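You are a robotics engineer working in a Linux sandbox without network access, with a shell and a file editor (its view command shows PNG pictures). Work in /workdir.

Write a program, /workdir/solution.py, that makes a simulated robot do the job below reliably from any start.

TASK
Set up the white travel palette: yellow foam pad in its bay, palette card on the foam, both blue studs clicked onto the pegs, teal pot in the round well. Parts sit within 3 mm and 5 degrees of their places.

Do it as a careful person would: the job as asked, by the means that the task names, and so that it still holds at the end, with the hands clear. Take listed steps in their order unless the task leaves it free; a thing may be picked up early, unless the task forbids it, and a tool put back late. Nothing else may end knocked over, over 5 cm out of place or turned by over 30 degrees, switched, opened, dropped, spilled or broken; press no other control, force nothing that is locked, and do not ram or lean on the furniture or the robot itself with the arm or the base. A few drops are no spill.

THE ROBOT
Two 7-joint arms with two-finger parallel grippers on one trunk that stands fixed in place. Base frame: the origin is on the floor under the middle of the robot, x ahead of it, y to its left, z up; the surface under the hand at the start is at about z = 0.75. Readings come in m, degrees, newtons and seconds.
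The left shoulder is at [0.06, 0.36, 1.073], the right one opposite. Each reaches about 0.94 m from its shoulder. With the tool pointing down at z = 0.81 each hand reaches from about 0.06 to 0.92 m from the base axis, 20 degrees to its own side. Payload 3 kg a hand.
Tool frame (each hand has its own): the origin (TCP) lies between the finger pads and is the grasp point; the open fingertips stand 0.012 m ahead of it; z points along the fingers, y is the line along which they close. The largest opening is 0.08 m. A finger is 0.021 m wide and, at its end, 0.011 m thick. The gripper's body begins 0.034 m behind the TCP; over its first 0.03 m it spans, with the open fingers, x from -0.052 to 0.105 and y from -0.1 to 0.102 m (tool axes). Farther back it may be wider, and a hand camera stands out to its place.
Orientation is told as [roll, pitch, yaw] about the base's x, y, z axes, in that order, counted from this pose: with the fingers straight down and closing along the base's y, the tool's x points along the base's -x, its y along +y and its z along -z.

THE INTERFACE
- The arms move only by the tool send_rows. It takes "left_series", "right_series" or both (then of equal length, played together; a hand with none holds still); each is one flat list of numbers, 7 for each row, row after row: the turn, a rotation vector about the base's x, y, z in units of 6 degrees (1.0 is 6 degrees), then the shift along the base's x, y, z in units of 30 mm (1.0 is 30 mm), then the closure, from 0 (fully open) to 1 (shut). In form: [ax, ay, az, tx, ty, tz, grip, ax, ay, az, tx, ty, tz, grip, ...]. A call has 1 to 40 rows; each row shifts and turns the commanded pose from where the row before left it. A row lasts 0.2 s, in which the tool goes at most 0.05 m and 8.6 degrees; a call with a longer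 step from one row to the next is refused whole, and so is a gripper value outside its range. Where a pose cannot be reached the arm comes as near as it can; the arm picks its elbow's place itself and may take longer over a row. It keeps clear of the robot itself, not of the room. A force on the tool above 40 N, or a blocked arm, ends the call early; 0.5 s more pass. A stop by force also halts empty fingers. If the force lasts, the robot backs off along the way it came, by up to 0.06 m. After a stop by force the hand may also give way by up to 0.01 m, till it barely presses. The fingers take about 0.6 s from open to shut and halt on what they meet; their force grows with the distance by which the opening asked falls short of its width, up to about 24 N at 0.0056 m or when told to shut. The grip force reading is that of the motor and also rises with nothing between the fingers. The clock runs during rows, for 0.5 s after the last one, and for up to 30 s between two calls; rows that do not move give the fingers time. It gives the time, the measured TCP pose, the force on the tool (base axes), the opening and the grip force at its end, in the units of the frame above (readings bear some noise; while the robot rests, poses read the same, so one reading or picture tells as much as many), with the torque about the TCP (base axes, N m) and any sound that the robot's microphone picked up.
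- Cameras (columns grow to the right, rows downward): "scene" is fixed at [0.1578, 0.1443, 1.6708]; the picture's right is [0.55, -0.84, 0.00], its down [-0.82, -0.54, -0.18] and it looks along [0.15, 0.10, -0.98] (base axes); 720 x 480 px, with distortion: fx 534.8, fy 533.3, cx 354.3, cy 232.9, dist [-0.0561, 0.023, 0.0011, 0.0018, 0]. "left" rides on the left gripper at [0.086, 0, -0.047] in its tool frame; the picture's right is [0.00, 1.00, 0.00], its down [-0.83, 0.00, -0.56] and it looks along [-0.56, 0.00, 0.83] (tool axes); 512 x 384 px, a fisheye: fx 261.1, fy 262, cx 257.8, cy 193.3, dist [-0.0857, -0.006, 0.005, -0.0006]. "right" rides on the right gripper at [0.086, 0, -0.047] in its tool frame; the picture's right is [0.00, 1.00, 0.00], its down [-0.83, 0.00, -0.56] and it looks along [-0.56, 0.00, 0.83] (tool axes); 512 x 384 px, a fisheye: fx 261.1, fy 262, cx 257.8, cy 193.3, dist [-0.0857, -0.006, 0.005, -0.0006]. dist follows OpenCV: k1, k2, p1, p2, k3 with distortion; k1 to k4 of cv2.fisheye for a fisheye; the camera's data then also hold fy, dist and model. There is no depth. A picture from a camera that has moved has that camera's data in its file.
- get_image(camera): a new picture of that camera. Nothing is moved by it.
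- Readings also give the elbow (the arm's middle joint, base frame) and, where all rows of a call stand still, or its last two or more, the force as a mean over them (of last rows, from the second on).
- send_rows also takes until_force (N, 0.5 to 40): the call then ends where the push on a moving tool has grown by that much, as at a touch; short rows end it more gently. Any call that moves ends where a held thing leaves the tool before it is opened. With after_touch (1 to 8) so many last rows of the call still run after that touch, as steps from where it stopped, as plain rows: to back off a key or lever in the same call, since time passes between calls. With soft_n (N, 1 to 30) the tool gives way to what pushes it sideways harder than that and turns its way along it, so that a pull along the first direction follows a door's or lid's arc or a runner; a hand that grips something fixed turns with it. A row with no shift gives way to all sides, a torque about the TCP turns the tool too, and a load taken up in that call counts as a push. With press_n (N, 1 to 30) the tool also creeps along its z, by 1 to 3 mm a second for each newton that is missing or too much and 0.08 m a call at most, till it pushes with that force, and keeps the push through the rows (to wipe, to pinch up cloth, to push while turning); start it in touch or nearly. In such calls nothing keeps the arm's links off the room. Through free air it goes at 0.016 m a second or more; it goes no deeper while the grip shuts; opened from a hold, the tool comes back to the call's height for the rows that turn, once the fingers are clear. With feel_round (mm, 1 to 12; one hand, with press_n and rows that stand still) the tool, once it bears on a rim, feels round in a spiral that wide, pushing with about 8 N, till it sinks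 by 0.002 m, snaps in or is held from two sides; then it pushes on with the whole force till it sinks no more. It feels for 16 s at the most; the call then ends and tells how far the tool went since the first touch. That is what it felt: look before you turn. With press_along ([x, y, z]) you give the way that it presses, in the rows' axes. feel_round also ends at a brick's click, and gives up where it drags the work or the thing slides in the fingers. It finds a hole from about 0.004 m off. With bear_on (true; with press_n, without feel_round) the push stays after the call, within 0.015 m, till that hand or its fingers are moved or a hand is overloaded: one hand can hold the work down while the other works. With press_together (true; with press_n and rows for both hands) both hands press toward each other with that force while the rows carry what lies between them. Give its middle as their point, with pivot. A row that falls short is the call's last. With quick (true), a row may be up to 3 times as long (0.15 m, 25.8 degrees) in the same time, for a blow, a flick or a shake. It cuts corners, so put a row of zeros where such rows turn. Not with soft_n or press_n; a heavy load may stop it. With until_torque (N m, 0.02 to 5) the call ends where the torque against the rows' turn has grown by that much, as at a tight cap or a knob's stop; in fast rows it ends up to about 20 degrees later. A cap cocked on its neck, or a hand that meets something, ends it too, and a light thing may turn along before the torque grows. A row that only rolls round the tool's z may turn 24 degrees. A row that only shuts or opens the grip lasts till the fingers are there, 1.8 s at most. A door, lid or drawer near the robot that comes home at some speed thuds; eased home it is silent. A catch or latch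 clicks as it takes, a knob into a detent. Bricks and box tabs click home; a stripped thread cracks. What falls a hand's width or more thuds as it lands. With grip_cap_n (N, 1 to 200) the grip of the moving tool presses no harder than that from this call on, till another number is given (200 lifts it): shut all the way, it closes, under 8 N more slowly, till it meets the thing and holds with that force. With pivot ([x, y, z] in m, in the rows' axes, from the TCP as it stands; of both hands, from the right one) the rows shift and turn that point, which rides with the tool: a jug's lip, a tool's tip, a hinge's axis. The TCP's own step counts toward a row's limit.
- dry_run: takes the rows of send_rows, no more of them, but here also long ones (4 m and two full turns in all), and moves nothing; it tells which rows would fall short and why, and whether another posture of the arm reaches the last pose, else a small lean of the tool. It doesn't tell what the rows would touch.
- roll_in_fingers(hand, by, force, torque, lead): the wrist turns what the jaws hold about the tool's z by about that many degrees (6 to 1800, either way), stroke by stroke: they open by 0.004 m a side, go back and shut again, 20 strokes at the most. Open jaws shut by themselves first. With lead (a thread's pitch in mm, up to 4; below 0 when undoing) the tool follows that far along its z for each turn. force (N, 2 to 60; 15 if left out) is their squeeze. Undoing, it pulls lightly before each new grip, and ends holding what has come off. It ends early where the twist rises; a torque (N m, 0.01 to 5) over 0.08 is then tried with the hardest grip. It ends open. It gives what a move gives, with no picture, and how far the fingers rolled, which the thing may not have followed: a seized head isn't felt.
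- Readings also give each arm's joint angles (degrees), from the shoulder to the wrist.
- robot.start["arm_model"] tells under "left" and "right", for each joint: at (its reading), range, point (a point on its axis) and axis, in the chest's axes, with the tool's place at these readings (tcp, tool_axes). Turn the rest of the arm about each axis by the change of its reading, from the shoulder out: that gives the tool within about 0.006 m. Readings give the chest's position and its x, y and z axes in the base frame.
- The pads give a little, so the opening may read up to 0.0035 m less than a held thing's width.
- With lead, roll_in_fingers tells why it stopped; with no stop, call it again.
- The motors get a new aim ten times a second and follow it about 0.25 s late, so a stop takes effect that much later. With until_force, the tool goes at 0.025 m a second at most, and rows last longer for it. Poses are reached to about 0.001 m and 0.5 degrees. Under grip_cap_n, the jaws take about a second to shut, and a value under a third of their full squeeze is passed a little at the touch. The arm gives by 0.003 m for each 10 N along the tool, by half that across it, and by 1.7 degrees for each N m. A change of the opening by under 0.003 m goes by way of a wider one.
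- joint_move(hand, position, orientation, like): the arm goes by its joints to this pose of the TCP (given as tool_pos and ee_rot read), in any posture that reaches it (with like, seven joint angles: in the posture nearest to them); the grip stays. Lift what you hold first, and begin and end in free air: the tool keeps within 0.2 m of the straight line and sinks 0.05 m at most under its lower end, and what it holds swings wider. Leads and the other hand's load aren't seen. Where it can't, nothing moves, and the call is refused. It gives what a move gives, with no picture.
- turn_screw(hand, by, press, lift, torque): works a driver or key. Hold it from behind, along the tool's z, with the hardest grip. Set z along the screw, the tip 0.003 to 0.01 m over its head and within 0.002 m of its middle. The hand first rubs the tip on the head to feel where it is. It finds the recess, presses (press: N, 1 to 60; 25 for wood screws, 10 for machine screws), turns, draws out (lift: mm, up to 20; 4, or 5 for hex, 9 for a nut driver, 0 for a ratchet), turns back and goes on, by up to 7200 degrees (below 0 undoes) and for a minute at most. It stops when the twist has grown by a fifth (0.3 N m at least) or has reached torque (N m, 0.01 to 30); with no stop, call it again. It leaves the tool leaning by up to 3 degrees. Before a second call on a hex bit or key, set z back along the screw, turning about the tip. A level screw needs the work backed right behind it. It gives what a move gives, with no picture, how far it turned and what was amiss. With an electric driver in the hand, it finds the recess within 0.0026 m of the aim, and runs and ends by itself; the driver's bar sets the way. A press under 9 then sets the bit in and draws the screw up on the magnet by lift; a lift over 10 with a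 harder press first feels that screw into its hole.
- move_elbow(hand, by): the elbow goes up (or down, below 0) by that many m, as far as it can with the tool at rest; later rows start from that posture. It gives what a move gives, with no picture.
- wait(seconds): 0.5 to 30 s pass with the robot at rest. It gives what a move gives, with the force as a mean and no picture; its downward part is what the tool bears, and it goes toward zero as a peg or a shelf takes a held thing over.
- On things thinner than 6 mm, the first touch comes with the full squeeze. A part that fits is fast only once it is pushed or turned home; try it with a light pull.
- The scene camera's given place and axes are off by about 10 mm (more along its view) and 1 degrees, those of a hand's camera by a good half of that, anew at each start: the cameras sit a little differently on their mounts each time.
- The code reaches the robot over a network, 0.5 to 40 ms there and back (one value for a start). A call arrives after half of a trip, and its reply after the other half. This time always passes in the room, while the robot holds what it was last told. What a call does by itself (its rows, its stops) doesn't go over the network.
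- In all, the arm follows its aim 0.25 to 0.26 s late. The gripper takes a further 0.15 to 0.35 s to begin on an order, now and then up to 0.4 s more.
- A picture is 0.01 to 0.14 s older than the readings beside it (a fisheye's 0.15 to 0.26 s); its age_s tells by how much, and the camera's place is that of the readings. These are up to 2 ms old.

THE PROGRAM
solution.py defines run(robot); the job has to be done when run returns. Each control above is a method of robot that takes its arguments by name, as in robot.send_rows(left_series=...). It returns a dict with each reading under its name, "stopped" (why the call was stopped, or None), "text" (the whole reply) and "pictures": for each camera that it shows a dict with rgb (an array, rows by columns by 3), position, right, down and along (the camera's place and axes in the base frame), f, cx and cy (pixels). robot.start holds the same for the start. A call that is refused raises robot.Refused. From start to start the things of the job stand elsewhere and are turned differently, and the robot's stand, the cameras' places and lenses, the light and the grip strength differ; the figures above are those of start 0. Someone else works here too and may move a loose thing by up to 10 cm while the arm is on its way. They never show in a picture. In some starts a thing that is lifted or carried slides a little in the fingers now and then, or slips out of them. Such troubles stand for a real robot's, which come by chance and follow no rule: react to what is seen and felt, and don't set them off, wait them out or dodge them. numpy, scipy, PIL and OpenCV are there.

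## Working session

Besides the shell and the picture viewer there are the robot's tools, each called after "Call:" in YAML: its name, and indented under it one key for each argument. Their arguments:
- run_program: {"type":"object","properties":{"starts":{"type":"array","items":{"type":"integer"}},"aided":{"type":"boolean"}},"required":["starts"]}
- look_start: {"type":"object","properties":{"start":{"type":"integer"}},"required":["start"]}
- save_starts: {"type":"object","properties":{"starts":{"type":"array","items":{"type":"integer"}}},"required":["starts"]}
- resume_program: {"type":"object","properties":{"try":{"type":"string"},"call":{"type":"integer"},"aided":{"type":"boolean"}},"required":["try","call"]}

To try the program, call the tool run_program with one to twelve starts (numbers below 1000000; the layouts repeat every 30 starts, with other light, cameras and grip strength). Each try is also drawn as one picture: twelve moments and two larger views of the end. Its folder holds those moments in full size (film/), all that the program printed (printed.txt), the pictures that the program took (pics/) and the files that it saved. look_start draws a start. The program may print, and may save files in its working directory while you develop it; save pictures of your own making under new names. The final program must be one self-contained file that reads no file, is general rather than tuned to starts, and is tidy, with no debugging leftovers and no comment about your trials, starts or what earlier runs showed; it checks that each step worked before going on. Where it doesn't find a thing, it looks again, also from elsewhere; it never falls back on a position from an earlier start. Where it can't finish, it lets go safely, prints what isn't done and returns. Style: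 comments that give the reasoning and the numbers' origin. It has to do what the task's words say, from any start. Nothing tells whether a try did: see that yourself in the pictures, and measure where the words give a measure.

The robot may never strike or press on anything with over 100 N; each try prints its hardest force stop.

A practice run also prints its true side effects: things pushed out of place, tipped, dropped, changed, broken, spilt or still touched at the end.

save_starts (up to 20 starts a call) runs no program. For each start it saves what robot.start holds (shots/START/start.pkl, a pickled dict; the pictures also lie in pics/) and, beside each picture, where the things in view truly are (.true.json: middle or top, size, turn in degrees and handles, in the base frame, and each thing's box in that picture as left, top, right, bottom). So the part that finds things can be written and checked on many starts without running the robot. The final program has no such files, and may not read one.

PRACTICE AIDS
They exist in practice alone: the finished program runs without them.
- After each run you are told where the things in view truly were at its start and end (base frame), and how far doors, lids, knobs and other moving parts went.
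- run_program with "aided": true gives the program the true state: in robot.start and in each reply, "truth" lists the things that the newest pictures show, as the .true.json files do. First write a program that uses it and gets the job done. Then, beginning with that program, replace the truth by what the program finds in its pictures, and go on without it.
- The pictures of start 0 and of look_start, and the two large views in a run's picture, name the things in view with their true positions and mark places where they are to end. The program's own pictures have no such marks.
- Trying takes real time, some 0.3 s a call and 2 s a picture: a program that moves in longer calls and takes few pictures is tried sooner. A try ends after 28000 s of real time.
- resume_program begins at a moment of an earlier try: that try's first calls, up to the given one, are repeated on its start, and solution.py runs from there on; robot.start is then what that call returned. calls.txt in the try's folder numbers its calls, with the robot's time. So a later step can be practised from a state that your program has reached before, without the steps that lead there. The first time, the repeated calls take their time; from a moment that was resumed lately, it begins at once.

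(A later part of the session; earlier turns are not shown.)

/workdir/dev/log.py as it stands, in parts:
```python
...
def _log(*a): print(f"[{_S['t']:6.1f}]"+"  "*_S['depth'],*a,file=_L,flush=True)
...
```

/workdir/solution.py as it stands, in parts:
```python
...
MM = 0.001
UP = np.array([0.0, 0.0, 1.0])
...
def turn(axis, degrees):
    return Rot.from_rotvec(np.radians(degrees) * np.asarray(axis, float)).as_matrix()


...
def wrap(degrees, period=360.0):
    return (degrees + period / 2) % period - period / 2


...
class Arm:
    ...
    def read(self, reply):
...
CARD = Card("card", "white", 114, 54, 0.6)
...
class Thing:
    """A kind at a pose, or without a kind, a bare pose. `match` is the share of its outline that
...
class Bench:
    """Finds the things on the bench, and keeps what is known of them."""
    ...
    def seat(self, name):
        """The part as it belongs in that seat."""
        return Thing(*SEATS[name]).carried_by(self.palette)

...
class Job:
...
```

```bash
cd /workdir; cat src/40_grip.py; dev/build.sh dev/log.py; time python3 dev/smoke.py 031_start324 2>&1 | tail -8; cat dev/chk.py; cat dev/ev.sh
```

```text
# ---------------------------------------------------------------- choosing a grip

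def body_points():
    """The gripper's body in the tool frame: its face, the wall behind, the box on that wall,
    and the camera's lowest edges. They lie close enough for a peg not to slip between them."""
    wall, box = turn([0, 1, 0], 90), lattice(0.024, 0.04, 8 * MM)
    camera = [(x * MM, y * MM, z * MM) for x, z in ((80, -58), (99, -46), (118, -70)) for y in range(-20, 21, 8)]
    return np.vstack([lattice(0.06, 0.204, 8.5 * MM) - 0.034 * UP,
                      lattice(0.016, 0.204, 8.5 * MM) @ wall - [0.03, 0, 0.05],
                      box - [0.04, 0, 0.04], box @ wall - [0.052, 0, 0.052], camera])


BODY = body_points()


def hand_points(opening, width):
    """The gripper's underside in the tool frame, with the fingers anywhere between the two gaps."""
    across = np.linspace(-FINGER / 2, FINGER / 2, 5)
    profile = [(y, TIP) for y in np.linspace(width / 2 + 1.5 * MM, opening / 2 + 11 * MM, 6)]
    profile += [(opening / 2 + y * MM, z * MM) for y, z in ((15, 2), (20, -8), (26, -20))]
    return np.vstack([[(x, side * y, z) for x in across for side in (-1, 1) for y, z in profile], BODY])


# The bite is how far the fingertips reach below a part's top: (wanted, least) in mm. The foam
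# and the stud stand out past the tips, to enter the bay and to go home on the peg first; the
# pot is held above the 8.5 mm that sink into the well.
BITE = {FOAM: (4.5, 2.5), CARD: (2.0, 0.45), STUD: (11.5, 6), POT: (16, 9)}
PAD = 17.5 * MM                         # the pads' length
# With the tips on the bench, the hand can pitch this far before its camera or its back touches.
PITCH = (-28, 44)


def pitch_of(up):
    """The hand's pitch, camera upward, at which this direction of the tool frame is vertical."""
    return np.degrees(np.arctan2(up[0], -up[2]))


def sheet_grips(thing):
    """Ways to pinch a sheet across its width: cost, TCP, tool axes, the direction in which the
    grip can be made shallower, its bite, and the most bite at which both edges are on the pads."""
    kind = thing.kind
    for frame in (thing.R, thing.R @ turn(UP, 180)):
        level_roll = -np.degrees(np.arctan2(frame[2, 1], frame[2, 2]))
        level_pitch = np.degrees(np.arcsin(frame[2, 0]))
        for roll, pitch in product({level_roll, *range(-15, 16, 3)}, {level_pitch, *range(-35, 36, 5)}):
            rolled = frame @ turn([1, 0, 0], roll)
            R = rolled @ turn([0, 1, 0], pitch) @ DOWN
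            spread = kind.width * abs(np.sin(np.radians(roll)))     # between the two edges, along the pads
            corner = FINGER / 2 * abs(np.sin(np.radians(pitch)))
            bite = BITE[kind][0] * MM
            p = thing.at(UP * kind.height) - rolled[:, 2] * (spread / 2 + bite - TIP * np.cos(np.radians(pitch)))
            most = PAD + corner - spread + (0.5 if kind is FOAM else -1.5) * MM
            for s in np.arange(-44, 45, 4) * MM if slope(R[:, 2]) < 37 else ():
                cost = abs(s) / 0.03 + abs(roll) / 5 + abs(pitch) / 8
                yield cost, p + s * frame[:, 0], R, rolled[:, 2], bite + corner, most


def cup_grips(thing):
    """The same for a round part, pinched across its axis. One that has tumbled is best taken
    with the hand pitched toward its axis, so that pitching back stands it up."""
    kind, axis = thing.kind, thing.R[:, 2]
    level = unit(np.cross(UP + [1e-6, 0, 0], axis))
    bite = BITE[kind][0] * MM
    # A part on its side touches the pads only along its middle, so the tips go deeper.
    beyond = bite - kind.height / 2 + 7 * MM * np.hypot(*axis[:2])
    for closing in (turn(axis, yaw) @ level for yaw in np.arange(0, 360, 7.5)):
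        up = unit(UP - closing * closing[2])
        for pitch in range(PITCH[0], PITCH[1] + 1, 4) if abs(closing[2]) < 0.2 else ():
            R = turn(closing, pitch) @ np.c_[np.cross(up, closing), closing, -up]
            aslant = pitch_of(axis @ R)
            cost = abs(aslant) / 8 + abs(aslant - np.clip(aslant, *PITCH)) / 4 + abs(closing[2]) * 5
            for s in (0, -3 * MM, 3 * MM, -5 * MM, 5 * MM):
                yield cost + abs(s) / 0.004, thing.middle + R @ [s, 0, beyond - TIP], R, up, bite, bite + MM


def choose_grip(bench, thing, failed):
    """The best way to pinch the thing: (tool pose, opening), or None.

    Square grips at the middle come first. Where the fingers have no room for that or the arm
    no reach, the grip may move along the part, pitch about the closing line, or roll. Last
    come grips with too little bite: they miss a sheet half sunk in the bay, but push it in."""
    kind = thing.kind
    best, best_cost = None, np.inf
    grips = cup_grips(thing) if kind.is_round else sheet_grips(thing)
    for base, p, R, up, bite, most in sorted(grips, key=lambda grip: grip[0]):
        if base >= best_cost:
            break
        for gap in (6 * MM, 3 * MM) if reachable(p, R, SWUNG) else ():
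            opening = kind.width + 2 * gap
            hand = p + hand_points(opening, kind.width * (1 if kind.is_round else abs(R[:, 1] @ thing.R[:, 1]))) @ R.T
            way_in = np.vstack([hand - back * R[:, 2] for back in (0, 0.006, 0.014, 0.025)])
            lift = max(-bench.clearance(way_in, but=thing), 0) / up[2]
            tool = Thing(None, p + lift * up, R)
            cost = (base + 3 * lift / bite + 8 * (bite - lift < BITE[kind][1] * MM) + 0.5 * (gap < 4 * MM)
                    + slope(R[:, 2]) / 40 + awkwardness(tool))
            for old in failed:          # a grip like one that failed is likely to fail too
                cost += 3 * ramp(np.linalg.norm(tool.p - old.p) / 0.012 + np.linalg.norm(R - old.R) / 0.3, 1.5, 0)
            if cost < best_cost and (3 if kind.is_round else -1.2) * MM < bite - lift < most:
                best, best_cost = (tool, opening), cost
    return best


def reaching(p, R):
    """R, leaned as far as it takes to reach p and 5 cm above it."""
    leans = [leaning(p, R, lean) for lean in (0, 10, 20, 30)]
    return next((R for R in leans if stretch(p - 0.05 * R[:, 2], R) < 0.68), leans[-1])


def choose_push(bench, thing):
    """How to push a leaning sheet off its prop: the tool pose behind its upper edge, as low as
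    the tips can pass, and the stroke. That ends at the sheet's middle, which is past the prop.
    None if the tips would pass over the edge."""
    slide = Thing(None, thing.p, turn(UP, bearing(thing.R[:, 2])))      # its x points downhill
    face = thing.at(lattice(thing.kind.length, thing.kind.width, 0.05) + UP * thing.kind.height)
    back = 4 * MM - slide.local(face)[:, 0].min()
    R = reaching(max(thing.p, slide.at([-back - FINGER / 2, 0, 0]), key=radius), bench.easiest(slide))
    stroke = (back + 2 * MM) * slide.R[:, 0]
    hand = (hand_points(0.02, 0.02) - TIP * UP) @ R.T
    swept = np.vstack([hand + share * stroke for share in np.linspace(0, 1, 9)])
    starts = [slide.at([-back - FINGER / 2, aside * MM, 0]) for aside in (0, 15, -15, 30, -30)]
    starts = [p + (0.7 * MM - bench.clearance(p + swept, thing)) * UP for p in starts]
    tips = min(starts, key=lambda p: round(p[2], 3))
    front = tips + FINGER / 2 * R[:, 0] * np.sign(R[:, 0] @ stroke)
    return (Thing(None, tips - TIP * R[:, 2], R), stroke) if face[:, 2].max() > front[2] + MM else None


def lies_flat(bench, thing):
    """On the bench, or on the 3 mm of the mat or the lid's floor."""
    return thing.p[2] < bench.level + 4.5 * MM and thing.tilt < 4


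def choose_drag(bench, thing):
    """How to draw a sheet to where the fingers reach and have room beside it: the tool pose that
    presses on it, the stroke, and whether there is room at its end. The card follows only 0.6 of
    the stroke, so the tips start at its trailing side."""
    kind, flat = thing.kind, lies_flat(bench, thing)
    lying = Thing(kind, thing.p * FLAT + (thing.p[2] if flat else bench.level) * UP, turn(UP, bearing(thing.R[:, 0])))
    R = reaching(thing.p, bench.easiest(lying.moved(HALF_TURN / 2)))
    face = thing.at(lattice(kind.length, kind.width, 5 * MM))[:, None]
    hand = hand_points(0.02, 0.02)[:, None]
    area = lattice(kind.length, kind.width + 0.04, 4 * MM)
    # Room for the sheet, and for the fingers at its middle or else at one of its ends.
    needs = [(abs(area[:, 1]) < kind.width / 2) | (abs(area[:, 0] - s) < 0.018) for s in (0, -0.04, 0.04)]
    area = lying.at(area)
    pinches = [bench.easiest(lying) @ turn([0, 1, 0], pitch) for pitch in (-20, 0, 20)]
    firm = grown(bench.bare & bench.hull, -5 * MM)

    def way(shift):
        start = np.clip(-shift @ thing.R, [-0.03, -0.012, 0], [0.03, 0.012, 0]) * flat
        press = Thing(None, thing.at(start + UP * kind.height) - TIP * R[:, 2], R)
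        stroke = shift / (0.6 if kind is CARD else 0.9)
        in_the_way = np.mean([bench.clearance(face + share * shift, thing, 0) < -1.5 * MM
                              for share in np.linspace(0.1, 1, 7)])
        taken = bench.clearance(area[:, None] + shift, thing) < -1.5 * MM
        lacks = [np.mean(taken[need]) for need in needs]
        bumps = np.mean([bench.clearance(press.at(hand) + share * stroke, thing) < -5 * MM for share in (0, 0.5, 1)])
        safe = bench.amid(area[needs[0]] + shift)
        able = (safe or firm[cell_of(thing.p + stroke)]) and reachable(press.p + stroke, R)
        too_far = ramp(min(stretch(lying.p + shift + TIP * UP, axes) for axes in pinches), 0.69, 0.79)
        # Drawn against the palette, the card slides under it and is pinned.
        harm = 300 * (in_the_way + bumps) + 20 * (not safe) + 100 * (not able)
        want = 30 * lacks[0] + 5 * (min(lacks) > 0) + 40 * too_far
        return harm + want + np.linalg.norm(shift) / 0.1, press, stroke, min(lacks) == 0

    # What a sheet is propped on may come along, and that must stay within 5 cm of its place.
    distances = (0.015, 0.03, 0.05, 0.08) if flat else (0.015,)
    ways = (way(distance * along(yaw)) for distance in distances for yaw in range(0, 360, 15))
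    return min(ways, key=lambda w: w[0])[1:]


def choose_spread(bench, thing):
    """Where to open the fingers just above a flat sheet, so that they nudge aside what hems it in:
    the tool pose at which they meet the least, or None. They reach 24 mm past its edges."""
    hand = hand_points(OPEN, 0.02)[:, None]
    ways = [(cost, Thing(None, p + (bite + 1.5 * MM) * up, R)) for cost, p, R, up, bite, _ in sheet_grips(thing)
            if cost < 4 and abs(R[2, 1]) < np.sin(np.radians(1.6)) and reachable(p, R) and lies_flat(bench, thing)]
    costs = [cost + np.sum(bench.clearance(tool.at(hand), thing) < 0) / 3 + awkwardness(tool) for cost, tool in ways]
    return ways[np.argmin(costs)][1] if ways else None


def awkwardness(tool):
    """A cost for poses near the ends of the elbow's and the last joint's ranges."""
    reach = stretch(tool.p, tool.R)
    return abs(twist(tool.p, tool.R) + 45) / 400 + ramp(reach, 0.69, 0.706) + 3 * ramp(reach, 0.24, SWUNG)
Not done: foam pad in its bay, card on the foam, stud on the outer peg, stud on the inner peg, pot in the well. Reason: Stuck('dev guard')
pictures 132 robot s 722.4000000000273 real s 37
# judge aided runs by the last truth seen
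import sys,pickle,numpy as np,glob,os
for d in sys.argv[1:]:
    D=pickle.load(open(d+'/data.pkl','rb'))['views']; T=[v['truth'] for v in D if any(a['name']=='travel palette' for a in v['truth'])][-1]
    P=next(a for a in T if a['name']=='travel palette'); y=np.radians(P['yaw']); R=np.array([[np.cos(y),np.sin(y),0],[-np.sin(y),np.cos(y),0],[0,0,1]])
    o=[]
    for n,us,z in(('yellow foam pad',[-22.3],761),('palette card',[-22.3],764.3),('blue press stud',[-86.8,42.2],772),('teal water pot',[78.7],771)):
        for a in T:
            if a['name']==n:
                l=R@(np.array(a['centre'])-P['centre'])*1000; e=min(np.hypot(l[0]-u,l[1]) for u in us); dz=a['centre'][2]*1000-z
                yw=(a['yaw']-P['yaw']+90)%180-90 if len(us)==1 and z<770 else 0
                o.append(f"{n.split()[-1]} {e:.1f}/{dz:+.0f}"+(f"/{yw:+.0f}°" if yw else '')+(f" t{a['tilt']}" if a['tilt'] else '')+(' BAD' if e>3 or abs(dz)>.6 or abs(yw)>4 else ''))
    print(os.path.basename(d),len(o),' | '.join(o))
#!/bin/bash
# notable events only
for r in "$@"; do echo "== $r"; grep -E 'advance [a-z]|(hover|push_in|seat|palette_stays) -> False|!!|set_down$|LANDED|choose_(drag|push|spread) ->|LEANT|SHORT|ELBOW|right_up [a-z]|passed its limit|thud|pop|find_palette$|blocked|Traceback|settle False|left the tool' /workdir/runs/$r/log.txt | sed -E 's/ +/ /g; s/\[ /[/g; s/advance (foam|card|pot).*/\1/; s/advance stud on the (.....).*/\1/; s/ -> False/-/; s/!! Lost in /!/; s/\* stopped.*left the tool.*/SLIP/; s/^\[([0-9]+)\.[0-9]\] (foam|card|pot|outer|inner)$/\1:\2/; s/^\[[0-9.]+\] //; s/choose_([a-z]+) ->.*/\1/; s/\* stopped.*passed its limit.*/40N/; s/\. / /g; s/\.\]/]/; s/ \[0\.7[0-9]*, 0\.[0-9]*\]//' | cut -c1-60 | tr '\n' ' ' | sed -E 's/ +/ /g' | cut -c1-${W:-900}; echo; done
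real	0m38.047s
user	0m37.027s
sys	0m0.930s
```

```bash
cd /workdir; cat > dev/d7.py <<'EOF'

# experiment: lay the card off its seat on purpose; no pot
_CASES=[(2.3,0,0),(-2.3,0,0),(0,3,0),(0,-4,0),(0,0,4),(3,2,-5),(6,0,0),(-7,3,3),(12,-5,8),(0,8,0),(-2,-2.5,2),(2.4,0,0,'blind')]
def _case():
    import os
    for i in range(len(_CASES)):
        try: os.mkdir(f'/workdir/dev/lock/{i}'); return _CASES[i]
        except FileExistsError: pass
        except Exception: break
    return _CASES[np.random.default_rng().integers(len(_CASES))]
_off=[_case()]; _blind=len(_off[0])>3
def _true():
    T=_S['truth']; P=next((a for a in T if a['name']=='travel palette'),None)
    if not P: return ''
    y=np.radians(P['yaw']); R=np.array([[np.cos(y),np.sin(y),0],[-np.sin(y),np.cos(y),0],[0,0,1]])
    return ' | '.join(f"{a['name'].split()[-1]} {(R@(np.array(a['centre'])-P['centre'])*1000+[22.2,0,0])[:2].round(1)} y{wrap(a['yaw']-P['yaw'],180):.0f} z{a['centre'][2]} t{a['tilt']}" for a in T if a['name'] in('palette card','blue press stud') and np.linalg.norm(np.array(a['centre'])-P['centre'])<.1)
_lay=Job.lay_in
def _lay2(self,tool):
    if self.arm.held.kind is CARD and _off[0]:
        o=_off[0]; P=self.bench.palette; c=self.bench.seat("card on the foam").p; T=turn(UP,o[2])
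        tool=Thing(None,c+T@(tool.p-c)+P.R[:,:2]@np.array(o[:2])*MM+(9*MM*UP if abs(o[0])>3.5 else 0),T@tool.R); _log('#### offset',o); _off[0]=0
    return _lay(self,tool)
Job.lay_in=_lay2
_dr=Job.drag
def _dr2(self,start,stroke,yaw=0.0):
    _log('#### drag',(stroke*1000).round(1),round(yaw,1)); _dr(self,start,stroke,yaw)
Job.drag=_dr2
_fc=fit_cover
def fit_cover(seat,views):
    r=_fc(seat,views)
    if _blind and r[1] is not None: r=(r[0],0*r[1])
    _log('#### cover',round(r[0],3),None if r[1] is None else r[1].round(1)); return r
_ins=Bench.inspect
def _ins2(self):
    r=_ins(self); _log('#### inspect',len(self.seated),_true()); return r
Bench.inspect=_ins2
_miss=Job.missing
Job.missing=lambda s:[n for n in _miss(s) if 'pot' not in n]
EOF
rm -rf dev/lock; mkdir dev/lock; chmod 777 dev/lock; dev/build.sh dev/log.py dev/d7.py 2>&1 | tail -1; head -20 dev/build.sh; grep -n "_wrap(Job" solution.py | head -3; python3 -c "import ast;ast.parse(open('solution.py').read())"
```

```text
#!/bin/bash
cd /workdir; cat src/*.py "$@" > solution.py; python3 -m py_compile solution.py
1851:_wrap(Job,'measure',lambda r,j,*a:_log('held',(j.arm.held.p*1000).round(1),np.degrees(np.arcsin(j.arm.held.R[:2,2])).round(1),'w',round(j.arm.width*1000,1)),True)
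1854:for n in [n for n in vars(Job) if not n.startswith('_') and n not in ('tool','missing','check_hold','look','measure','tool_for','underside','best_way','work','loose_parts')]: _wrap(Job,n)
```

Call:
run_program:
  starts: [624,625,626,627,628,629,654,655,656,657,658,659]
  aided: true

```text
start 624: the program ran to its end; ended at 405 s after 198 calls; force stops 0; side effects: none; picture: runs/047_start624/film.png
truly, at the start (base frame, m): travel palette middle [0.641, 0.19, 0.761], turned 91.0 degrees; yellow foam pad middle [0.841, 0.311, 0.762], turned -70.0 degrees; palette card middle [0.854, 0.332, 0.761], turned -70.0 degrees; teal water pot middle [0.734, 0.234, 0.765], turned 4.0 degrees; blue press stud middle [0.8, 0.13, 0.757], turned -123.0 degrees; blue press stud middle [0.796, 0.198, 0.757], turned 23.0 degrees; model barrel middle [0.878, -0.012, 0.77], turned -90.0 degrees; model crate middle [0.9, -0.085, 0.767], turned -78.0 degrees; round battlement middle [0.49, 0.628, 0.749], turned 0.0 degrees; pad rest middle [0.7, 0.392, 0.757], turned -90.0 degrees; model altar middle [0.915, 0.09, 0.766], turned -118.0 degrees; bottle cap middle [0.895, -0.265, 0.808], turned -82.0 degrees; work mat middle [0.945, 0.01, 0.751], turned -90.0 degrees; blue capped turret middle [0.414, 0.69, 0.761], turned 0.0 degrees; model wall middle [0.975, 0.012, 0.77], turned -66.0 degrees; light flesh paint bottle middle [0.895, -0.265, 0.784], turned -82.0 degrees
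truly, at the end (base frame, m): travel palette middle [0.64, 0.19, 0.761], turned 91.0 degrees; yellow foam pad middle [0.64, 0.168, 0.761], turned -89.0 degrees; palette card middle [0.64, 0.167, 0.764], turned -89.0 degrees; teal water pot middle [0.734, 0.234, 0.765], turned 4.0 degrees; blue press stud middle [0.639, 0.232, 0.772], turned -122.0 degrees; blue press stud middle [0.641, 0.104, 0.772], turned 24.0 degrees; pad rest middle [0.7, 0.392, 0.757], turned -90.0 degrees; model altar middle [0.915, 0.09, 0.766], turned -118.0 degrees; model barrel middle [0.878, -0.012, 0.77], turned -90.0 degrees; palette lid middle [0.965, 0.367, 0.756], turned -90.0 degrees; model tower middle [1.005, 0.105, 0.788], turned -90.0 degrees; work mat middle [0.945, 0.01, 0.751], turned -90.0 degrees; top desk drawer unit drawer middle [0.748, 0.31, 0.537], slid to 0.0 (shut 0.0, open 0.315); model wall middle [0.975, 0.012, 0.77], turned -66.0 degrees
truly, parts that move: top desk drawer unit drawer slides from 0 (shut) to 315 (open) mm: 0 at the start, 0 to 0 on the way, 0 at the end; second desk drawer unit drawer slides from 0 (shut) to 315 (open) mm: 0 at the start, 0 to 0 on the way, 0 at the end
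pictures 51 robot s 405.2 real s 531

start 625: the program ran to its end; ended at 455 s after 205 calls; force stops 0; side effects: none; picture: runs/047_start625/film.png
truly, at the start (base frame, m): travel palette middle [0.578, 0.23, 0.761], turned -88.0 degrees; yellow foam pad middle [0.764, 0.463, 0.766], turned -130.0 degrees; palette card middle [0.694, 0.282, 0.759], turned 173.0 degrees; teal water pot middle [0.738, 0.159, 0.765], turned -27.0 degrees; blue press stud middle [0.554, 0.435, 0.757], turned 102.0 degrees; blue press stud middle [0.736, 0.265, 0.757], turned -124.0 degrees; model barrel middle [0.828, -0.012, 0.77], turned -90.0 degrees; round battlement middle [0.44, 0.628, 0.749], turned 0.0 degrees; blue capped turret middle [0.364, 0.69, 0.761], turned 0.0 degrees; model crate middle [0.85, -0.085, 0.767], turned -78.0 degrees; model altar middle [0.865, 0.09, 0.766], turned -118.0 degrees; short castle wall middle [0.442, 0.728, 0.761], turned 94.0 degrees; gate pier middle [0.368, 0.76, 0.767], turned 7.0 degrees; work mat middle [0.895, 0.01, 0.751], turned -90.0 degrees; model wall middle [0.925, 0.012, 0.77], turned -66.0 degrees; castle base middle [0.19, 0.695, 0.752], turned 0.0 degrees
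truly, at the end (base frame, m): travel palette middle [0.578, 0.23, 0.761], turned -88.0 degrees; yellow foam pad middle [0.577, 0.251, 0.761], turned 92.0 degrees; palette card middle [0.576, 0.252, 0.764], turned 92.0 degrees; teal water pot middle [0.738, 0.159, 0.765], turned -27.0 degrees; blue press stud middle [0.574, 0.316, 0.772], turned 97.0 degrees; blue press stud middle [0.579, 0.188, 0.772], turned -131.0 degrees; pad rest middle [0.652, 0.407, 0.757], turned -91.0 degrees; model altar middle [0.865, 0.09, 0.766], turned -118.0 degrees; model barrel middle [0.828, -0.012, 0.77], turned -90.0 degrees; work mat middle [0.895, 0.01, 0.751], turned -90.0 degrees; model tower middle [0.955, 0.105, 0.788], turned -90.0 degrees; palette lid middle [0.901, 0.376, 0.756], turned -90.0 degrees; model crate middle [0.85, -0.085, 0.767], turned -78.0 degrees; model wall middle [0.925, 0.012, 0.77], turned -66.0 degrees; top desk drawer unit drawer middle [0.698, 0.31, 0.537], slid to 0.0 (shut 0.0, open 0.315)
truly, parts that move: top desk drawer unit drawer slides from 0 (shut) to 315 (open) mm: 0 at the start, 0 to 0 on the way, 0 at the end; second desk drawer unit drawer slides from 0 (shut) to 315 (open) mm: 0 at the start, 0 to 0 on the way, 0 at the end
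pictures 60 robot s 454.8 real s 631

start 626: the program ran to its end; ended at 675 s after 301 calls; force stops 0; side effects: none; picture: runs/047_start626/film.png
truly, at the start (base frame, m): travel palette middle [0.634, 0.202, 0.761], turned -92.0 degrees; yellow foam pad middle [0.637, 0.434, 0.766], turned -125.0 degrees; palette card middle [0.847, 0.22, 0.758], turned -7.0 degrees; teal water pot middle [0.705, 0.013, 0.765], turned 3.0 degrees; blue press stud middle [0.748, 0.26, 0.757], turned 15.0 degrees; blue press stud middle [0.821, 0.357, 0.757], turned -158.0 degrees; pad rest middle [0.7, 0.392, 0.757], turned -90.0 degrees; round battlement middle [0.49, 0.628, 0.749], turned 0.0 degrees; blue capped turret middle [0.414, 0.69, 0.761], turned 0.0 degrees; short castle wall middle [0.492, 0.728, 0.761], turned 94.0 degrees; gate pier middle [0.418, 0.76, 0.767], turned 7.0 degrees
truly, at the end (base frame, m): travel palette middle [0.634, 0.202, 0.761], turned -92.0 degrees; yellow foam pad middle [0.634, 0.224, 0.761], turned -92.0 degrees; palette card middle [0.635, 0.224, 0.764], turned -92.0 degrees; teal water pot middle [0.705, 0.013, 0.765], turned 3.0 degrees; blue press stud middle [0.636, 0.288, 0.772], turned 20.0 degrees; blue press stud middle [0.632, 0.16, 0.772], turned -175.0 degrees; pad rest middle [0.704, 0.389, 0.757], turned -90.0 degrees; model altar middle [0.915, 0.09, 0.766], turned -118.0 degrees; model barrel middle [0.878, -0.012, 0.77], turned -90.0 degrees; work mat middle [0.945, 0.01, 0.751], turned -90.0 degrees; model crate middle [0.9, -0.085, 0.767], turned -78.0 degrees; model tower middle [1.005, 0.105, 0.788], turned -90.0 degrees; model wall middle [0.975, 0.012, 0.77], turned -66.0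 degrees
truly, parts that move: top desk drawer unit drawer slides from 0 (shut) to 315 (open) mm: 0 at the start, 0 to 0 on the way, 0 at the end; second desk drawer unit drawer slides from 0 (shut) to 315 (open) mm: 0 at the start, 0 to 0 on the way, 0 at the end; third desk drawer unit drawer slides from 0 (shut) to 315 (open) mm: 0 at the start, 0 to 0 on the way, 0 at the end
pictures 84 robot s 674.9 real s 917

start 627: the program ran to its end; ended at 536 s after 246 calls; force stops 0; side effects: none; picture: runs/047_start627/film.png
truly, at the start (base frame, m): travel palette middle [0.526, 0.174, 0.761], turned -91.0 degrees; yellow foam pad middle [0.524, 0.442, 0.764], turned 168.0 degrees; palette card middle [0.693, 0.277, 0.758], turned 49.0 degrees; teal water pot middle [0.651, 0.043, 0.765], turned 7.0 degrees; blue press stud middle [0.56, 0.028, 0.757], turned -133.0 degrees; blue press stud middle [0.524, 0.312, 0.757], turned -166.0 degrees; pad rest middle [0.55, 0.392, 0.757], turned -90.0 degrees; model barrel middle [0.728, -0.012, 0.77], turned -90.0 degrees; model crate middle [0.75, -0.085, 0.767], turned -78.0 degrees; model altar middle [0.765, 0.09, 0.766], turned -118.0 degrees; bottle cap middle [0.745, -0.265, 0.808], turned -82.0 degrees; work mat middle [0.795, 0.01, 0.751], turned -90.0 degrees; model wall middle [0.825, 0.012, 0.77], turned -66.0 degrees; model pillar middle [0.86, -0.075, 0.779], turned -65.0 degrees; light flesh paint bottle middle [0.745, -0.265, 0.784], turned -82.0 degrees; model tower middle [0.855, 0.105, 0.788], turned -90.0 degrees
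truly, at the end (base frame, m): travel palette middle [0.525, 0.174, 0.761], turned -91.0 degrees; yellow foam pad middle [0.525, 0.197, 0.761], turned 89.0 degrees; palette card middle [0.525, 0.196, 0.764], turned 89.0 degrees; teal water pot middle [0.651, 0.043, 0.765], turned 7.0 degrees; blue press stud middle [0.524, 0.132, 0.772], turned -134.0 degrees; blue press stud middle [0.527, 0.26, 0.772], turned -175.0 degrees; model altar middle [0.765, 0.09, 0.766], turned -118.0 degrees; model barrel middle [0.728, -0.012, 0.77], turned -90.0 degrees; pad rest middle [0.55, 0.392, 0.757], turned -90.0 degrees; work mat middle [0.795, 0.01, 0.751], turned -90.0 degrees; model crate middle [0.75, -0.085, 0.767], turned -78.0 degrees; model tower middle [0.855, 0.105, 0.788], turned -90.0 degrees; model wall middle [0.825, 0.012, 0.77], turned -66.0 degrees; palette lid middle [0.824, 0.363, 0.756], turned -88.0 degrees; model pillar middle [0.86, -0.075, 0.779], turned -65.0 degrees
pictures 70 robot s 535.6 real s 655

start 628: the program ran to its end; ended at 616 s after 284 calls; force stops 0; side effects: none; picture: runs/047_start628/film.png
truly, at the start (base frame, m): travel palette middle [0.503, 0.252, 0.761], turned 86.0 degrees; yellow foam pad middle [0.706, 0.44, 0.766], turned -47.0 degrees; palette card middle [0.497, 0.544, 0.75], turned -112.0 degrees; teal water pot middle [0.588, 0.236, 0.765], turned 80.0 degrees; blue press stud middle [0.611, 0.395, 0.757], turned 22.0 degrees; blue press stud middle [0.645, 0.28, 0.757], turned -70.0 degrees; model barrel middle [0.728, 0.088, 0.77], turned -90.0 degrees; model crate middle [0.75, 0.015, 0.767], turned -78.0 degrees; model altar middle [0.765, 0.19, 0.766], turned -118.0 degrees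; pad rest middle [0.597, 0.509, 0.757], turned -99.0 degrees; work mat middle [0.795, 0.11, 0.751], turned -90.0 degrees; round battlement middle [0.34, 0.728, 0.749], turned 0.0 degrees; model wall middle [0.825, 0.112, 0.77], turned -66.0 degrees; bottle cap middle [0.745, -0.165, 0.808], turned -82.0 degrees; light flesh paint bottle middle [0.745, -0.165, 0.784], turned -82.0 degrees; model pillar middle [0.86, 0.025, 0.779], turned -65.0 degrees
truly, at the end (base frame, m): travel palette middle [0.503, 0.252, 0.761], turned 86.0 degrees; yellow foam pad middle [0.501, 0.23, 0.761], turned -94.0 degrees; palette card middle [0.502, 0.229, 0.765], turned -94.0 degrees; teal water pot middle [0.588, 0.236, 0.765], turned 80.0 degrees; blue press stud middle [0.496, 0.166, 0.772], turned -8.0 degrees; blue press stud middle [0.506, 0.294, 0.772], turned -67.0 degrees; pad rest middle [0.597, 0.509, 0.757], turned -99.0 degrees; model altar middle [0.765, 0.19, 0.766], turned -118.0 degrees; model barrel middle [0.728, 0.088, 0.77], turned -90.0 degrees; work mat middle [0.795, 0.11, 0.751], turned -90.0 degrees; model tower middle [0.855, 0.205, 0.788], turned -90.0 degrees; model wall middle [0.825, 0.112, 0.77], turned -66.0 degrees; model crate middle [0.75, 0.015, 0.767], turned -78.0 degrees; palette lid middle [0.839, 0.443, 0.756], turned -98.0 degrees; top desk drawer unit drawer middle [0.598, 0.41, 0.537], slid to 0.0 (shut 0.0, open 0.315)
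truly, parts that move: second desk drawer unit drawer slides from 0 (shut) to 315 (open) mm: 0 at the start, 0 to 0 on the way, 0 at the end; top desk drawer unit drawer slides from 0 (shut) to 315 (open) mm: 0 at the start, 0 to 0 on the way, 0 at the end
pictures 82 robot s 616.3 real s 783

start 629: the program ran to its end; ended at 819 s after 369 calls; force stops 1, the hardest at 40 N; side effects: none; picture: runs/047_start629/film.png
truly, at the start (base frame, m): travel palette middle [0.349, 0.303, 0.761], turned 77.0 degrees; yellow foam pad middle [0.397, 0.637, 0.762], turned 167.0 degrees; palette card middle [0.535, 0.43, 0.759], turned 16.0 degrees; teal water pot middle [0.455, 0.296, 0.765], turned -4.0 degrees; blue press stud middle [0.382, 0.442, 0.757], turned -97.0 degrees; pad rest middle [0.4, 0.542, 0.757], turned -90.0 degrees; bottle cap middle [0.595, -0.115, 0.808], turned -82.0 degrees; model crate middle [0.6, 0.065, 0.767], turned -78.0 degrees; model barrel middle [0.578, 0.138, 0.77], turned -90.0 degrees; light flesh paint bottle middle [0.595, -0.115, 0.784], turned -82.0 degrees; model pillar middle [0.71, 0.075, 0.779], turned -65.0 degrees; work mat middle [0.645, 0.16, 0.751], turned -90.0 degrees; model wall middle [0.675, 0.162, 0.77], turned -66.0 degrees; model altar middle [0.615, 0.24, 0.766], turned -118.0 degrees; palette lid middle [0.657, 0.518, 0.756], turned -87.0 degrees; round battlement middle [0.19, 0.778, 0.749], turned 0.0 degrees
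truly, at the end (base frame, m): travel palette middle [0.369, 0.24, 0.761], turned 73.0 degrees; yellow foam pad middle [0.363, 0.218, 0.761], turned 73.0 degrees; palette card middle [0.363, 0.22, 0.764], turned -108.0 degrees; teal water pot middle [0.455, 0.296, 0.765], turned -4.0 degrees; blue press stud middle [0.382, 0.28, 0.772], turned -73.0 degrees; blue press stud middle [0.344, 0.158, 0.772], turned -121.0 degrees; model altar middle [0.615, 0.24, 0.766], turned -118.0 degrees; model barrel middle [0.578, 0.138, 0.77], turned -90.0 degrees; pad rest middle [0.4, 0.542, 0.757], turned -90.0 degrees; work mat middle [0.645, 0.16, 0.751], turned -90.0 degrees; model crate middle [0.6, 0.065, 0.767], turned -78.0 degrees; model tower middle [0.705, 0.255, 0.788], turned -90.0 degrees; model wall middle [0.675, 0.162, 0.77], turned -66.0 degrees; palette lid middle [0.657, 0.518, 0.756], turned -87.0 degrees; model pillar middle [0.71, 0.075, 0.779], turned -65.0 degrees
truly, parts that move: second desk drawer unit drawer slides from 0 (shut) to 315 (open) mm: 0 at the start, 0 to 0 on the way, 0 at the end
pictures 104 robot s 819.4 real s 990

start 654: the program ran to its end; ended at 426 s after 203 calls; force stops 0; side effects: none; picture: runs/047_start654/film.png
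truly, at the start (base frame, m): travel palette middle [0.641, 0.19, 0.761], turned 91.0 degrees; yellow foam pad middle [0.841, 0.311, 0.762], turned -70.0 degrees; palette card middle [0.854, 0.332, 0.761], turned -70.0 degrees; teal water pot middle [0.734, 0.234, 0.765], turned 4.0 degrees; blue press stud middle [0.8, 0.13, 0.757], turned -123.0 degrees; blue press stud middle [0.796, 0.198, 0.757], turned 23.0 degrees; pad rest middle [0.7, 0.392, 0.757], turned -90.0 degrees; round battlement middle [0.49, 0.628, 0.749], turned 0.0 degrees
truly, at the end (base frame, m): travel palette middle [0.64, 0.19, 0.761], turned 91.0 degrees; yellow foam pad middle [0.641, 0.168, 0.761], turned -89.0 degrees; palette card middle [0.641, 0.167, 0.764], turned -88.0 degrees; teal water pot middle [0.734, 0.234, 0.765], turned 4.0 degrees; blue press stud middle [0.639, 0.232, 0.772], turned -121.0 degrees; blue press stud middle [0.641, 0.104, 0.772], turned 23.0 degrees; pad rest middle [0.7, 0.392, 0.757], turned -90.0 degrees; model altar middle [0.915, 0.09, 0.766], turned -118.0 degrees; model barrel middle [0.878, -0.012, 0.77], turned -90.0 degrees; palette lid middle [0.965, 0.367, 0.756], turned -90.0 degrees; model tower middle [1.005, 0.105, 0.788], turned -90.0 degrees; work mat middle [0.945, 0.01, 0.751], turned -90.0 degrees; top desk drawer unit drawer middle [0.748, 0.31, 0.537], slid to 0.0 (shut 0.0, open 0.315); model wall middle [0.975, 0.012, 0.77], turned -66.0 degrees; model crate middle [0.9, -0.085, 0.767], turned -78.0 degrees
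truly, parts that move: top desk drawer unit drawer slides from 0 (shut) to 315 (open) mm: 0 at the start, 0 to 0 on the way, 0 at the end; second desk drawer unit drawer slides from 0 (shut) to 315 (open) mm: 0 at the start, 0 to 0 on the way, 0 at the end
pictures 54 robot s 425.6 real s 527

start 655: the program ran to its end; ended at 466 s after 219 calls; force stops 0; side effects: none; picture: runs/047_start655/film.png
truly, at the start (base frame, m): travel palette middle [0.578, 0.23, 0.761], turned -88.0 degrees; yellow foam pad middle [0.764, 0.462, 0.766], turned -130.0 degrees; palette card middle [0.694, 0.282, 0.759], turned 173.0 degrees; teal water pot middle [0.738, 0.159, 0.765], turned -27.0 degrees; blue press stud middle [0.554, 0.435, 0.757], turned 102.0 degrees; round battlement middle [0.44, 0.628, 0.749], turned 0.0 degrees; blue capped turret middle [0.364, 0.69, 0.761], turned 0.0 degrees; short castle wall middle [0.442, 0.728, 0.761], turned 94.0 degrees; pad rest middle [0.652, 0.407, 0.757], turned -91.0 degrees; gate pier middle [0.368, 0.76, 0.767], turned 7.0 degrees; castle base middle [0.19, 0.695, 0.752], turned 0.0 degrees
truly, at the end (base frame, m): travel palette middle [0.577, 0.23, 0.761], turned -88.0 degrees; yellow foam pad middle [0.577, 0.253, 0.761], turned 92.0 degrees; palette card middle [0.577, 0.251, 0.764], turned 92.0 degrees; teal water pot middle [0.738, 0.159, 0.765], turned -27.0 degrees; blue press stud middle [0.574, 0.316, 0.772], turned 97.0 degrees; blue press stud middle [0.579, 0.188, 0.772], turned -130.0 degrees; pad rest middle [0.652, 0.407, 0.757], turned -91.0 degrees; model altar middle [0.865, 0.09, 0.766], turned -118.0 degrees; model barrel middle [0.828, -0.012, 0.77], turned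 -90.0 degrees; work mat middle [0.895, 0.01, 0.751], turned -90.0 degrees; model tower middle [0.955, 0.105, 0.788], turned -90.0 degrees; palette lid middle [0.901, 0.376, 0.756], turned -90.0 degrees; model crate middle [0.85, -0.085, 0.767], turned -78.0 degrees; model wall middle [0.925, 0.012, 0.77], turned -66.0 degrees; top desk drawer unit drawer middle [0.698, 0.31, 0.537], slid to 0.0 (shut 0.0, open 0.315)
truly, parts that move: top desk drawer unit drawer slides from 0 (shut) to 315 (open) mm: 0 at the start, 0 to 0 on the way, 0 at the end; second desk drawer unit drawer slides from 0 (shut) to 315 (open) mm: 0 at the start, 0 to 0 on the way, 0 at the end; third desk drawer unit drawer slides from 0 (shut) to 315 (open) mm: 0 at the start, 0 to 0 on the way, 0 at the end
pictures 57 robot s 465.8 real s 593

start 656: the program ran to its end; ended at 751 s after 336 calls; force stops 0; side effects: none; picture: runs/047_start656/film.png
truly, at the start (base frame, m): travel palette middle [0.634, 0.202, 0.761], turned -92.0 degrees; yellow foam pad middle [0.637, 0.434, 0.766], turned -125.0 degrees; palette card middle [0.847, 0.22, 0.758], turned -7.0 degrees; teal water pot middle [0.705, 0.013, 0.765], turned 3.0 degrees; blue press stud middle [0.748, 0.26, 0.757], turned 15.0 degrees; blue press stud middle [0.821, 0.357, 0.757], turned -158.0 degrees; pad rest middle [0.7, 0.392, 0.757], turned -90.0 degrees; round battlement middle [0.49, 0.628, 0.749], turned 0.0 degrees; blue capped turret middle [0.414, 0.69, 0.761], turned 0.0 degrees; short castle wall middle [0.492, 0.728, 0.761], turned 94.0 degrees
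truly, at the end (base frame, m): travel palette middle [0.617, 0.155, 0.761], turned -94.0 degrees; yellow foam pad middle [0.62, 0.177, 0.761], turned -94.0 degrees; palette card middle [0.619, 0.177, 0.764], turned -94.0 degrees; teal water pot middle [0.705, 0.013, 0.765], turned 3.0 degrees; blue press stud middle [0.623, 0.24, 0.772], turned 18.0 degrees; blue press stud middle [0.614, 0.113, 0.772], turned 171.0 degrees; model barrel middle [0.878, -0.012, 0.77], turned -90.0 degrees; pad rest middle [0.701, 0.391, 0.757], turned -90.0 degrees; model altar middle [0.915, 0.09, 0.766], turned -118.0 degrees; work mat middle [0.945, 0.01, 0.751], turned -90.0 degrees
truly, parts that move: top desk drawer unit drawer slides from 0 (shut) to 315 (open) mm: 0 at the start, 0 to 0 on the way, 0 at the end; second desk drawer unit drawer slides from 0 (shut) to 315 (open) mm: 0 at the start, 0 to 0 on the way, 0 at the end; third desk drawer unit drawer slides from 0 (shut) to 315 (open) mm: 0 at the start, 0 to 0 on the way, 0 at the end
pictures 97 robot s 751.5 real s 941

start 657: the program ran to its end; ended at 481 s after 222 calls; force stops 0; side effects: none; picture: runs/047_start657/film.png
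truly, at the start (base frame, m): travel palette middle [0.526, 0.174, 0.761], turned -91.0 degrees; yellow foam pad middle [0.524, 0.442, 0.764], turned 168.0 degrees; palette card middle [0.693, 0.277, 0.758], turned 49.0 degrees; teal water pot middle [0.651, 0.043, 0.765], turned 7.0 degrees; blue press stud middle [0.56, 0.028, 0.757], turned -133.0 degrees; blue press stud middle [0.524, 0.312, 0.757], turned -166.0 degrees; model barrel middle [0.728, -0.012, 0.77], turned -90.0 degrees; model crate middle [0.75, -0.085, 0.767], turned -78.0 degrees; model altar middle [0.765, 0.09, 0.766], turned -118.0 degrees; work mat middle [0.795, 0.01, 0.751], turned -90.0 degrees; model wall middle [0.825, 0.012, 0.77], turned -66.0 degrees; model pillar middle [0.86, -0.075, 0.779], turned -65.0 degrees; bottle cap middle [0.745, -0.265, 0.808], turned -82.0 degrees; model tower middle [0.855, 0.105, 0.788], turned -90.0 degrees; light flesh paint bottle middle [0.745, -0.265, 0.784], turned -82.0 degrees; pad rest middle [0.55, 0.392, 0.757], turned -90.0 degrees
truly, at the end (base frame, m): travel palette middle [0.459, 0.127, 0.761], turned -81.0 degrees; yellow foam pad middle [0.456, 0.148, 0.761], turned 100.0 degrees; palette card middle [0.457, 0.148, 0.764], turned 100.0 degrees; teal water pot middle [0.651, 0.043, 0.765], turned 7.0 degrees; blue press stud middle [0.466, 0.086, 0.772], turned -139.0 degrees; blue press stud middle [0.445, 0.212, 0.772], turned -180.0 degrees; model barrel middle [0.728, -0.012, 0.77], turned -90.0 degrees; model altar middle [0.765, 0.09, 0.766], turned -118.0 degrees; pad rest middle [0.55, 0.392, 0.757], turned -90.0 degrees; model crate middle [0.75, -0.085, 0.767], turned -78.0 degrees; work mat middle [0.795, 0.01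, 0.751], turned -90.0 degrees; model wall middle [0.825, 0.012, 0.77], turned -66.0 degrees; model tower middle [0.855, 0.105, 0.788], turned -90.0 degrees
truly, parts that move: top desk drawer unit drawer slides from 0 (shut) to 315 (open) mm: 0 at the start, 0 to 0 on the way, 0 at the end
pictures 66 robot s 480.7 real s 591

start 658: the program ran to its end; ended at 522 s after 241 calls; force stops 0; side effects: none; picture: runs/047_start658/film.png
truly, at the start (base frame, m): travel palette middle [0.503, 0.252, 0.761], turned 86.0 degrees; yellow foam pad middle [0.706, 0.44, 0.766], turned -47.0 degrees; palette card middle [0.497, 0.544, 0.75], turned -112.0 degrees; teal water pot middle [0.588, 0.236, 0.765], turned 80.0 degrees; blue press stud middle [0.611, 0.395, 0.757], turned 22.0 degrees; blue press stud middle [0.645, 0.28, 0.757], turned -70.0 degrees; pad rest middle [0.597, 0.509, 0.757], turned -99.0 degrees; round battlement middle [0.34, 0.728, 0.749], turned 0.0 degrees; blue capped turret middle [0.264, 0.79, 0.761], turned 0.0 degrees; short castle wall middle [0.342, 0.828, 0.761], turned 94.0 degrees
truly, at the end (base frame, m): travel palette middle [0.502, 0.252, 0.761], turned 86.0 degrees; yellow foam pad middle [0.5, 0.229, 0.761], turned -94.0 degrees; palette card middle [0.499, 0.231, 0.764], turned -94.0 degrees; teal water pot middle [0.588, 0.236, 0.765], turned 80.0 degrees; blue press stud middle [0.495, 0.166, 0.772], turned 3.0 degrees; blue press stud middle [0.505, 0.294, 0.772], turned -67.0 degrees; pad rest middle [0.597, 0.509, 0.757], turned -99.0 degrees; model altar middle [0.765, 0.19, 0.766], turned -118.0 degrees; model barrel middle [0.728, 0.088, 0.77], turned -90.0 degrees; work mat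 middle [0.795, 0.11, 0.751], turned -90.0 degrees; model tower middle [0.855, 0.205, 0.788], turned -90.0 degrees; model wall middle [0.825, 0.112, 0.77], turned -66.0 degrees; model crate middle [0.75, 0.015, 0.767], turned -78.0 degrees; palette lid middle [0.839, 0.443, 0.756], turned -98.0 degrees; top desk drawer unit drawer middle [0.598, 0.41, 0.537], slid to 0.0 (shut 0.0, open 0.315)
truly, parts that move: top desk drawer unit drawer slides from 0 (shut) to 315 (open) mm: 0 at the start, 0 to 0 on the way, 0 at the end; second desk drawer unit drawer slides from 0 (shut) to 315 (open) mm: 0 at the start, 0 to 0 on the way, 0 at the end; third desk drawer unit drawer slides from 0 (shut) to 315 (open) mm: 0 at the start, 0 to 0 on the way, 0 at the end
pictures 63 robot s 522.1 real s 683

start 659: the program ran to its end; ended at 664 s after 303 calls; force stops 1, the hardest at 40 N; side effects: none; picture: runs/047_start659/film.png
truly, at the start (base frame, m): travel palette middle [0.349, 0.303, 0.761], turned 77.0 degrees; yellow foam pad middle [0.397, 0.637, 0.762], turned 167.0 degrees; palette card middle [0.535, 0.43, 0.759], turned 16.0 degrees; teal water pot middle [0.455, 0.296, 0.765], turned -4.0 degrees; blue press stud middle [0.381, 0.442, 0.757], turned -97.0 degrees; model barrel middle [0.578, 0.138, 0.77], turned -90.0 degrees; model crate middle [0.6, 0.065, 0.767], turned -78.0 degrees; pad rest middle [0.4, 0.542, 0.757], turned -90.0 degrees; bottle cap middle [0.595, -0.115, 0.808], turned -82.0 degrees; work mat middle [0.645, 0.16, 0.751], turned -90.0 degrees; model wall middle [0.675, 0.162, 0.77], turned -66.0 degrees; model altar middle [0.615, 0.24, 0.766], turned -118.0 degrees; model pillar middle [0.71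, 0.075, 0.779], turned -65.0 degrees; light flesh paint bottle middle [0.595, -0.115, 0.784], turned -82.0 degrees; model tower middle [0.705, 0.255, 0.788], turned -90.0 degrees; palette lid middle [0.657, 0.518, 0.756], turned -87.0 degrees
truly, at the end (base frame, m): travel palette middle [0.35, 0.303, 0.761], turned 77.0 degrees; yellow foam pad middle [0.345, 0.281, 0.761], turned 77.0 degrees; palette card middle [0.345, 0.281, 0.764], turned -103.0 degrees; teal water pot middle [0.455, 0.296, 0.765], turned -4.0 degrees; blue press stud middle [0.359, 0.344, 0.772], turned -68.0 degrees; blue press stud middle [0.331, 0.219, 0.772], turned -129.0 degrees; pad rest middle [0.4, 0.542, 0.757], turned -90.0 degrees; model altar middle [0.615, 0.24, 0.766], turned -118.0 degrees; model barrel middle [0.578, 0.138, 0.77], turned -90.0 degrees; model tower middle [0.705, 0.255, 0.788], turned -90.0 degrees; work mat middle [0.645, 0.16, 0.751], turned -90.0 degrees; palette lid middle [0.657, 0.518, 0.756], turned -87.0 degrees; model wall middle [0.675, 0.162, 0.77], turned -66.0 degrees; model crate middle [0.6, 0.065, 0.767], turned -78.0 degrees
truly, parts that move: second desk drawer unit drawer slides from 0 (shut) to 315 (open) mm: 0 at the start, 0 to 0 on the way, 0 at the end
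pictures 86 robot s 664.2 real s 818
```

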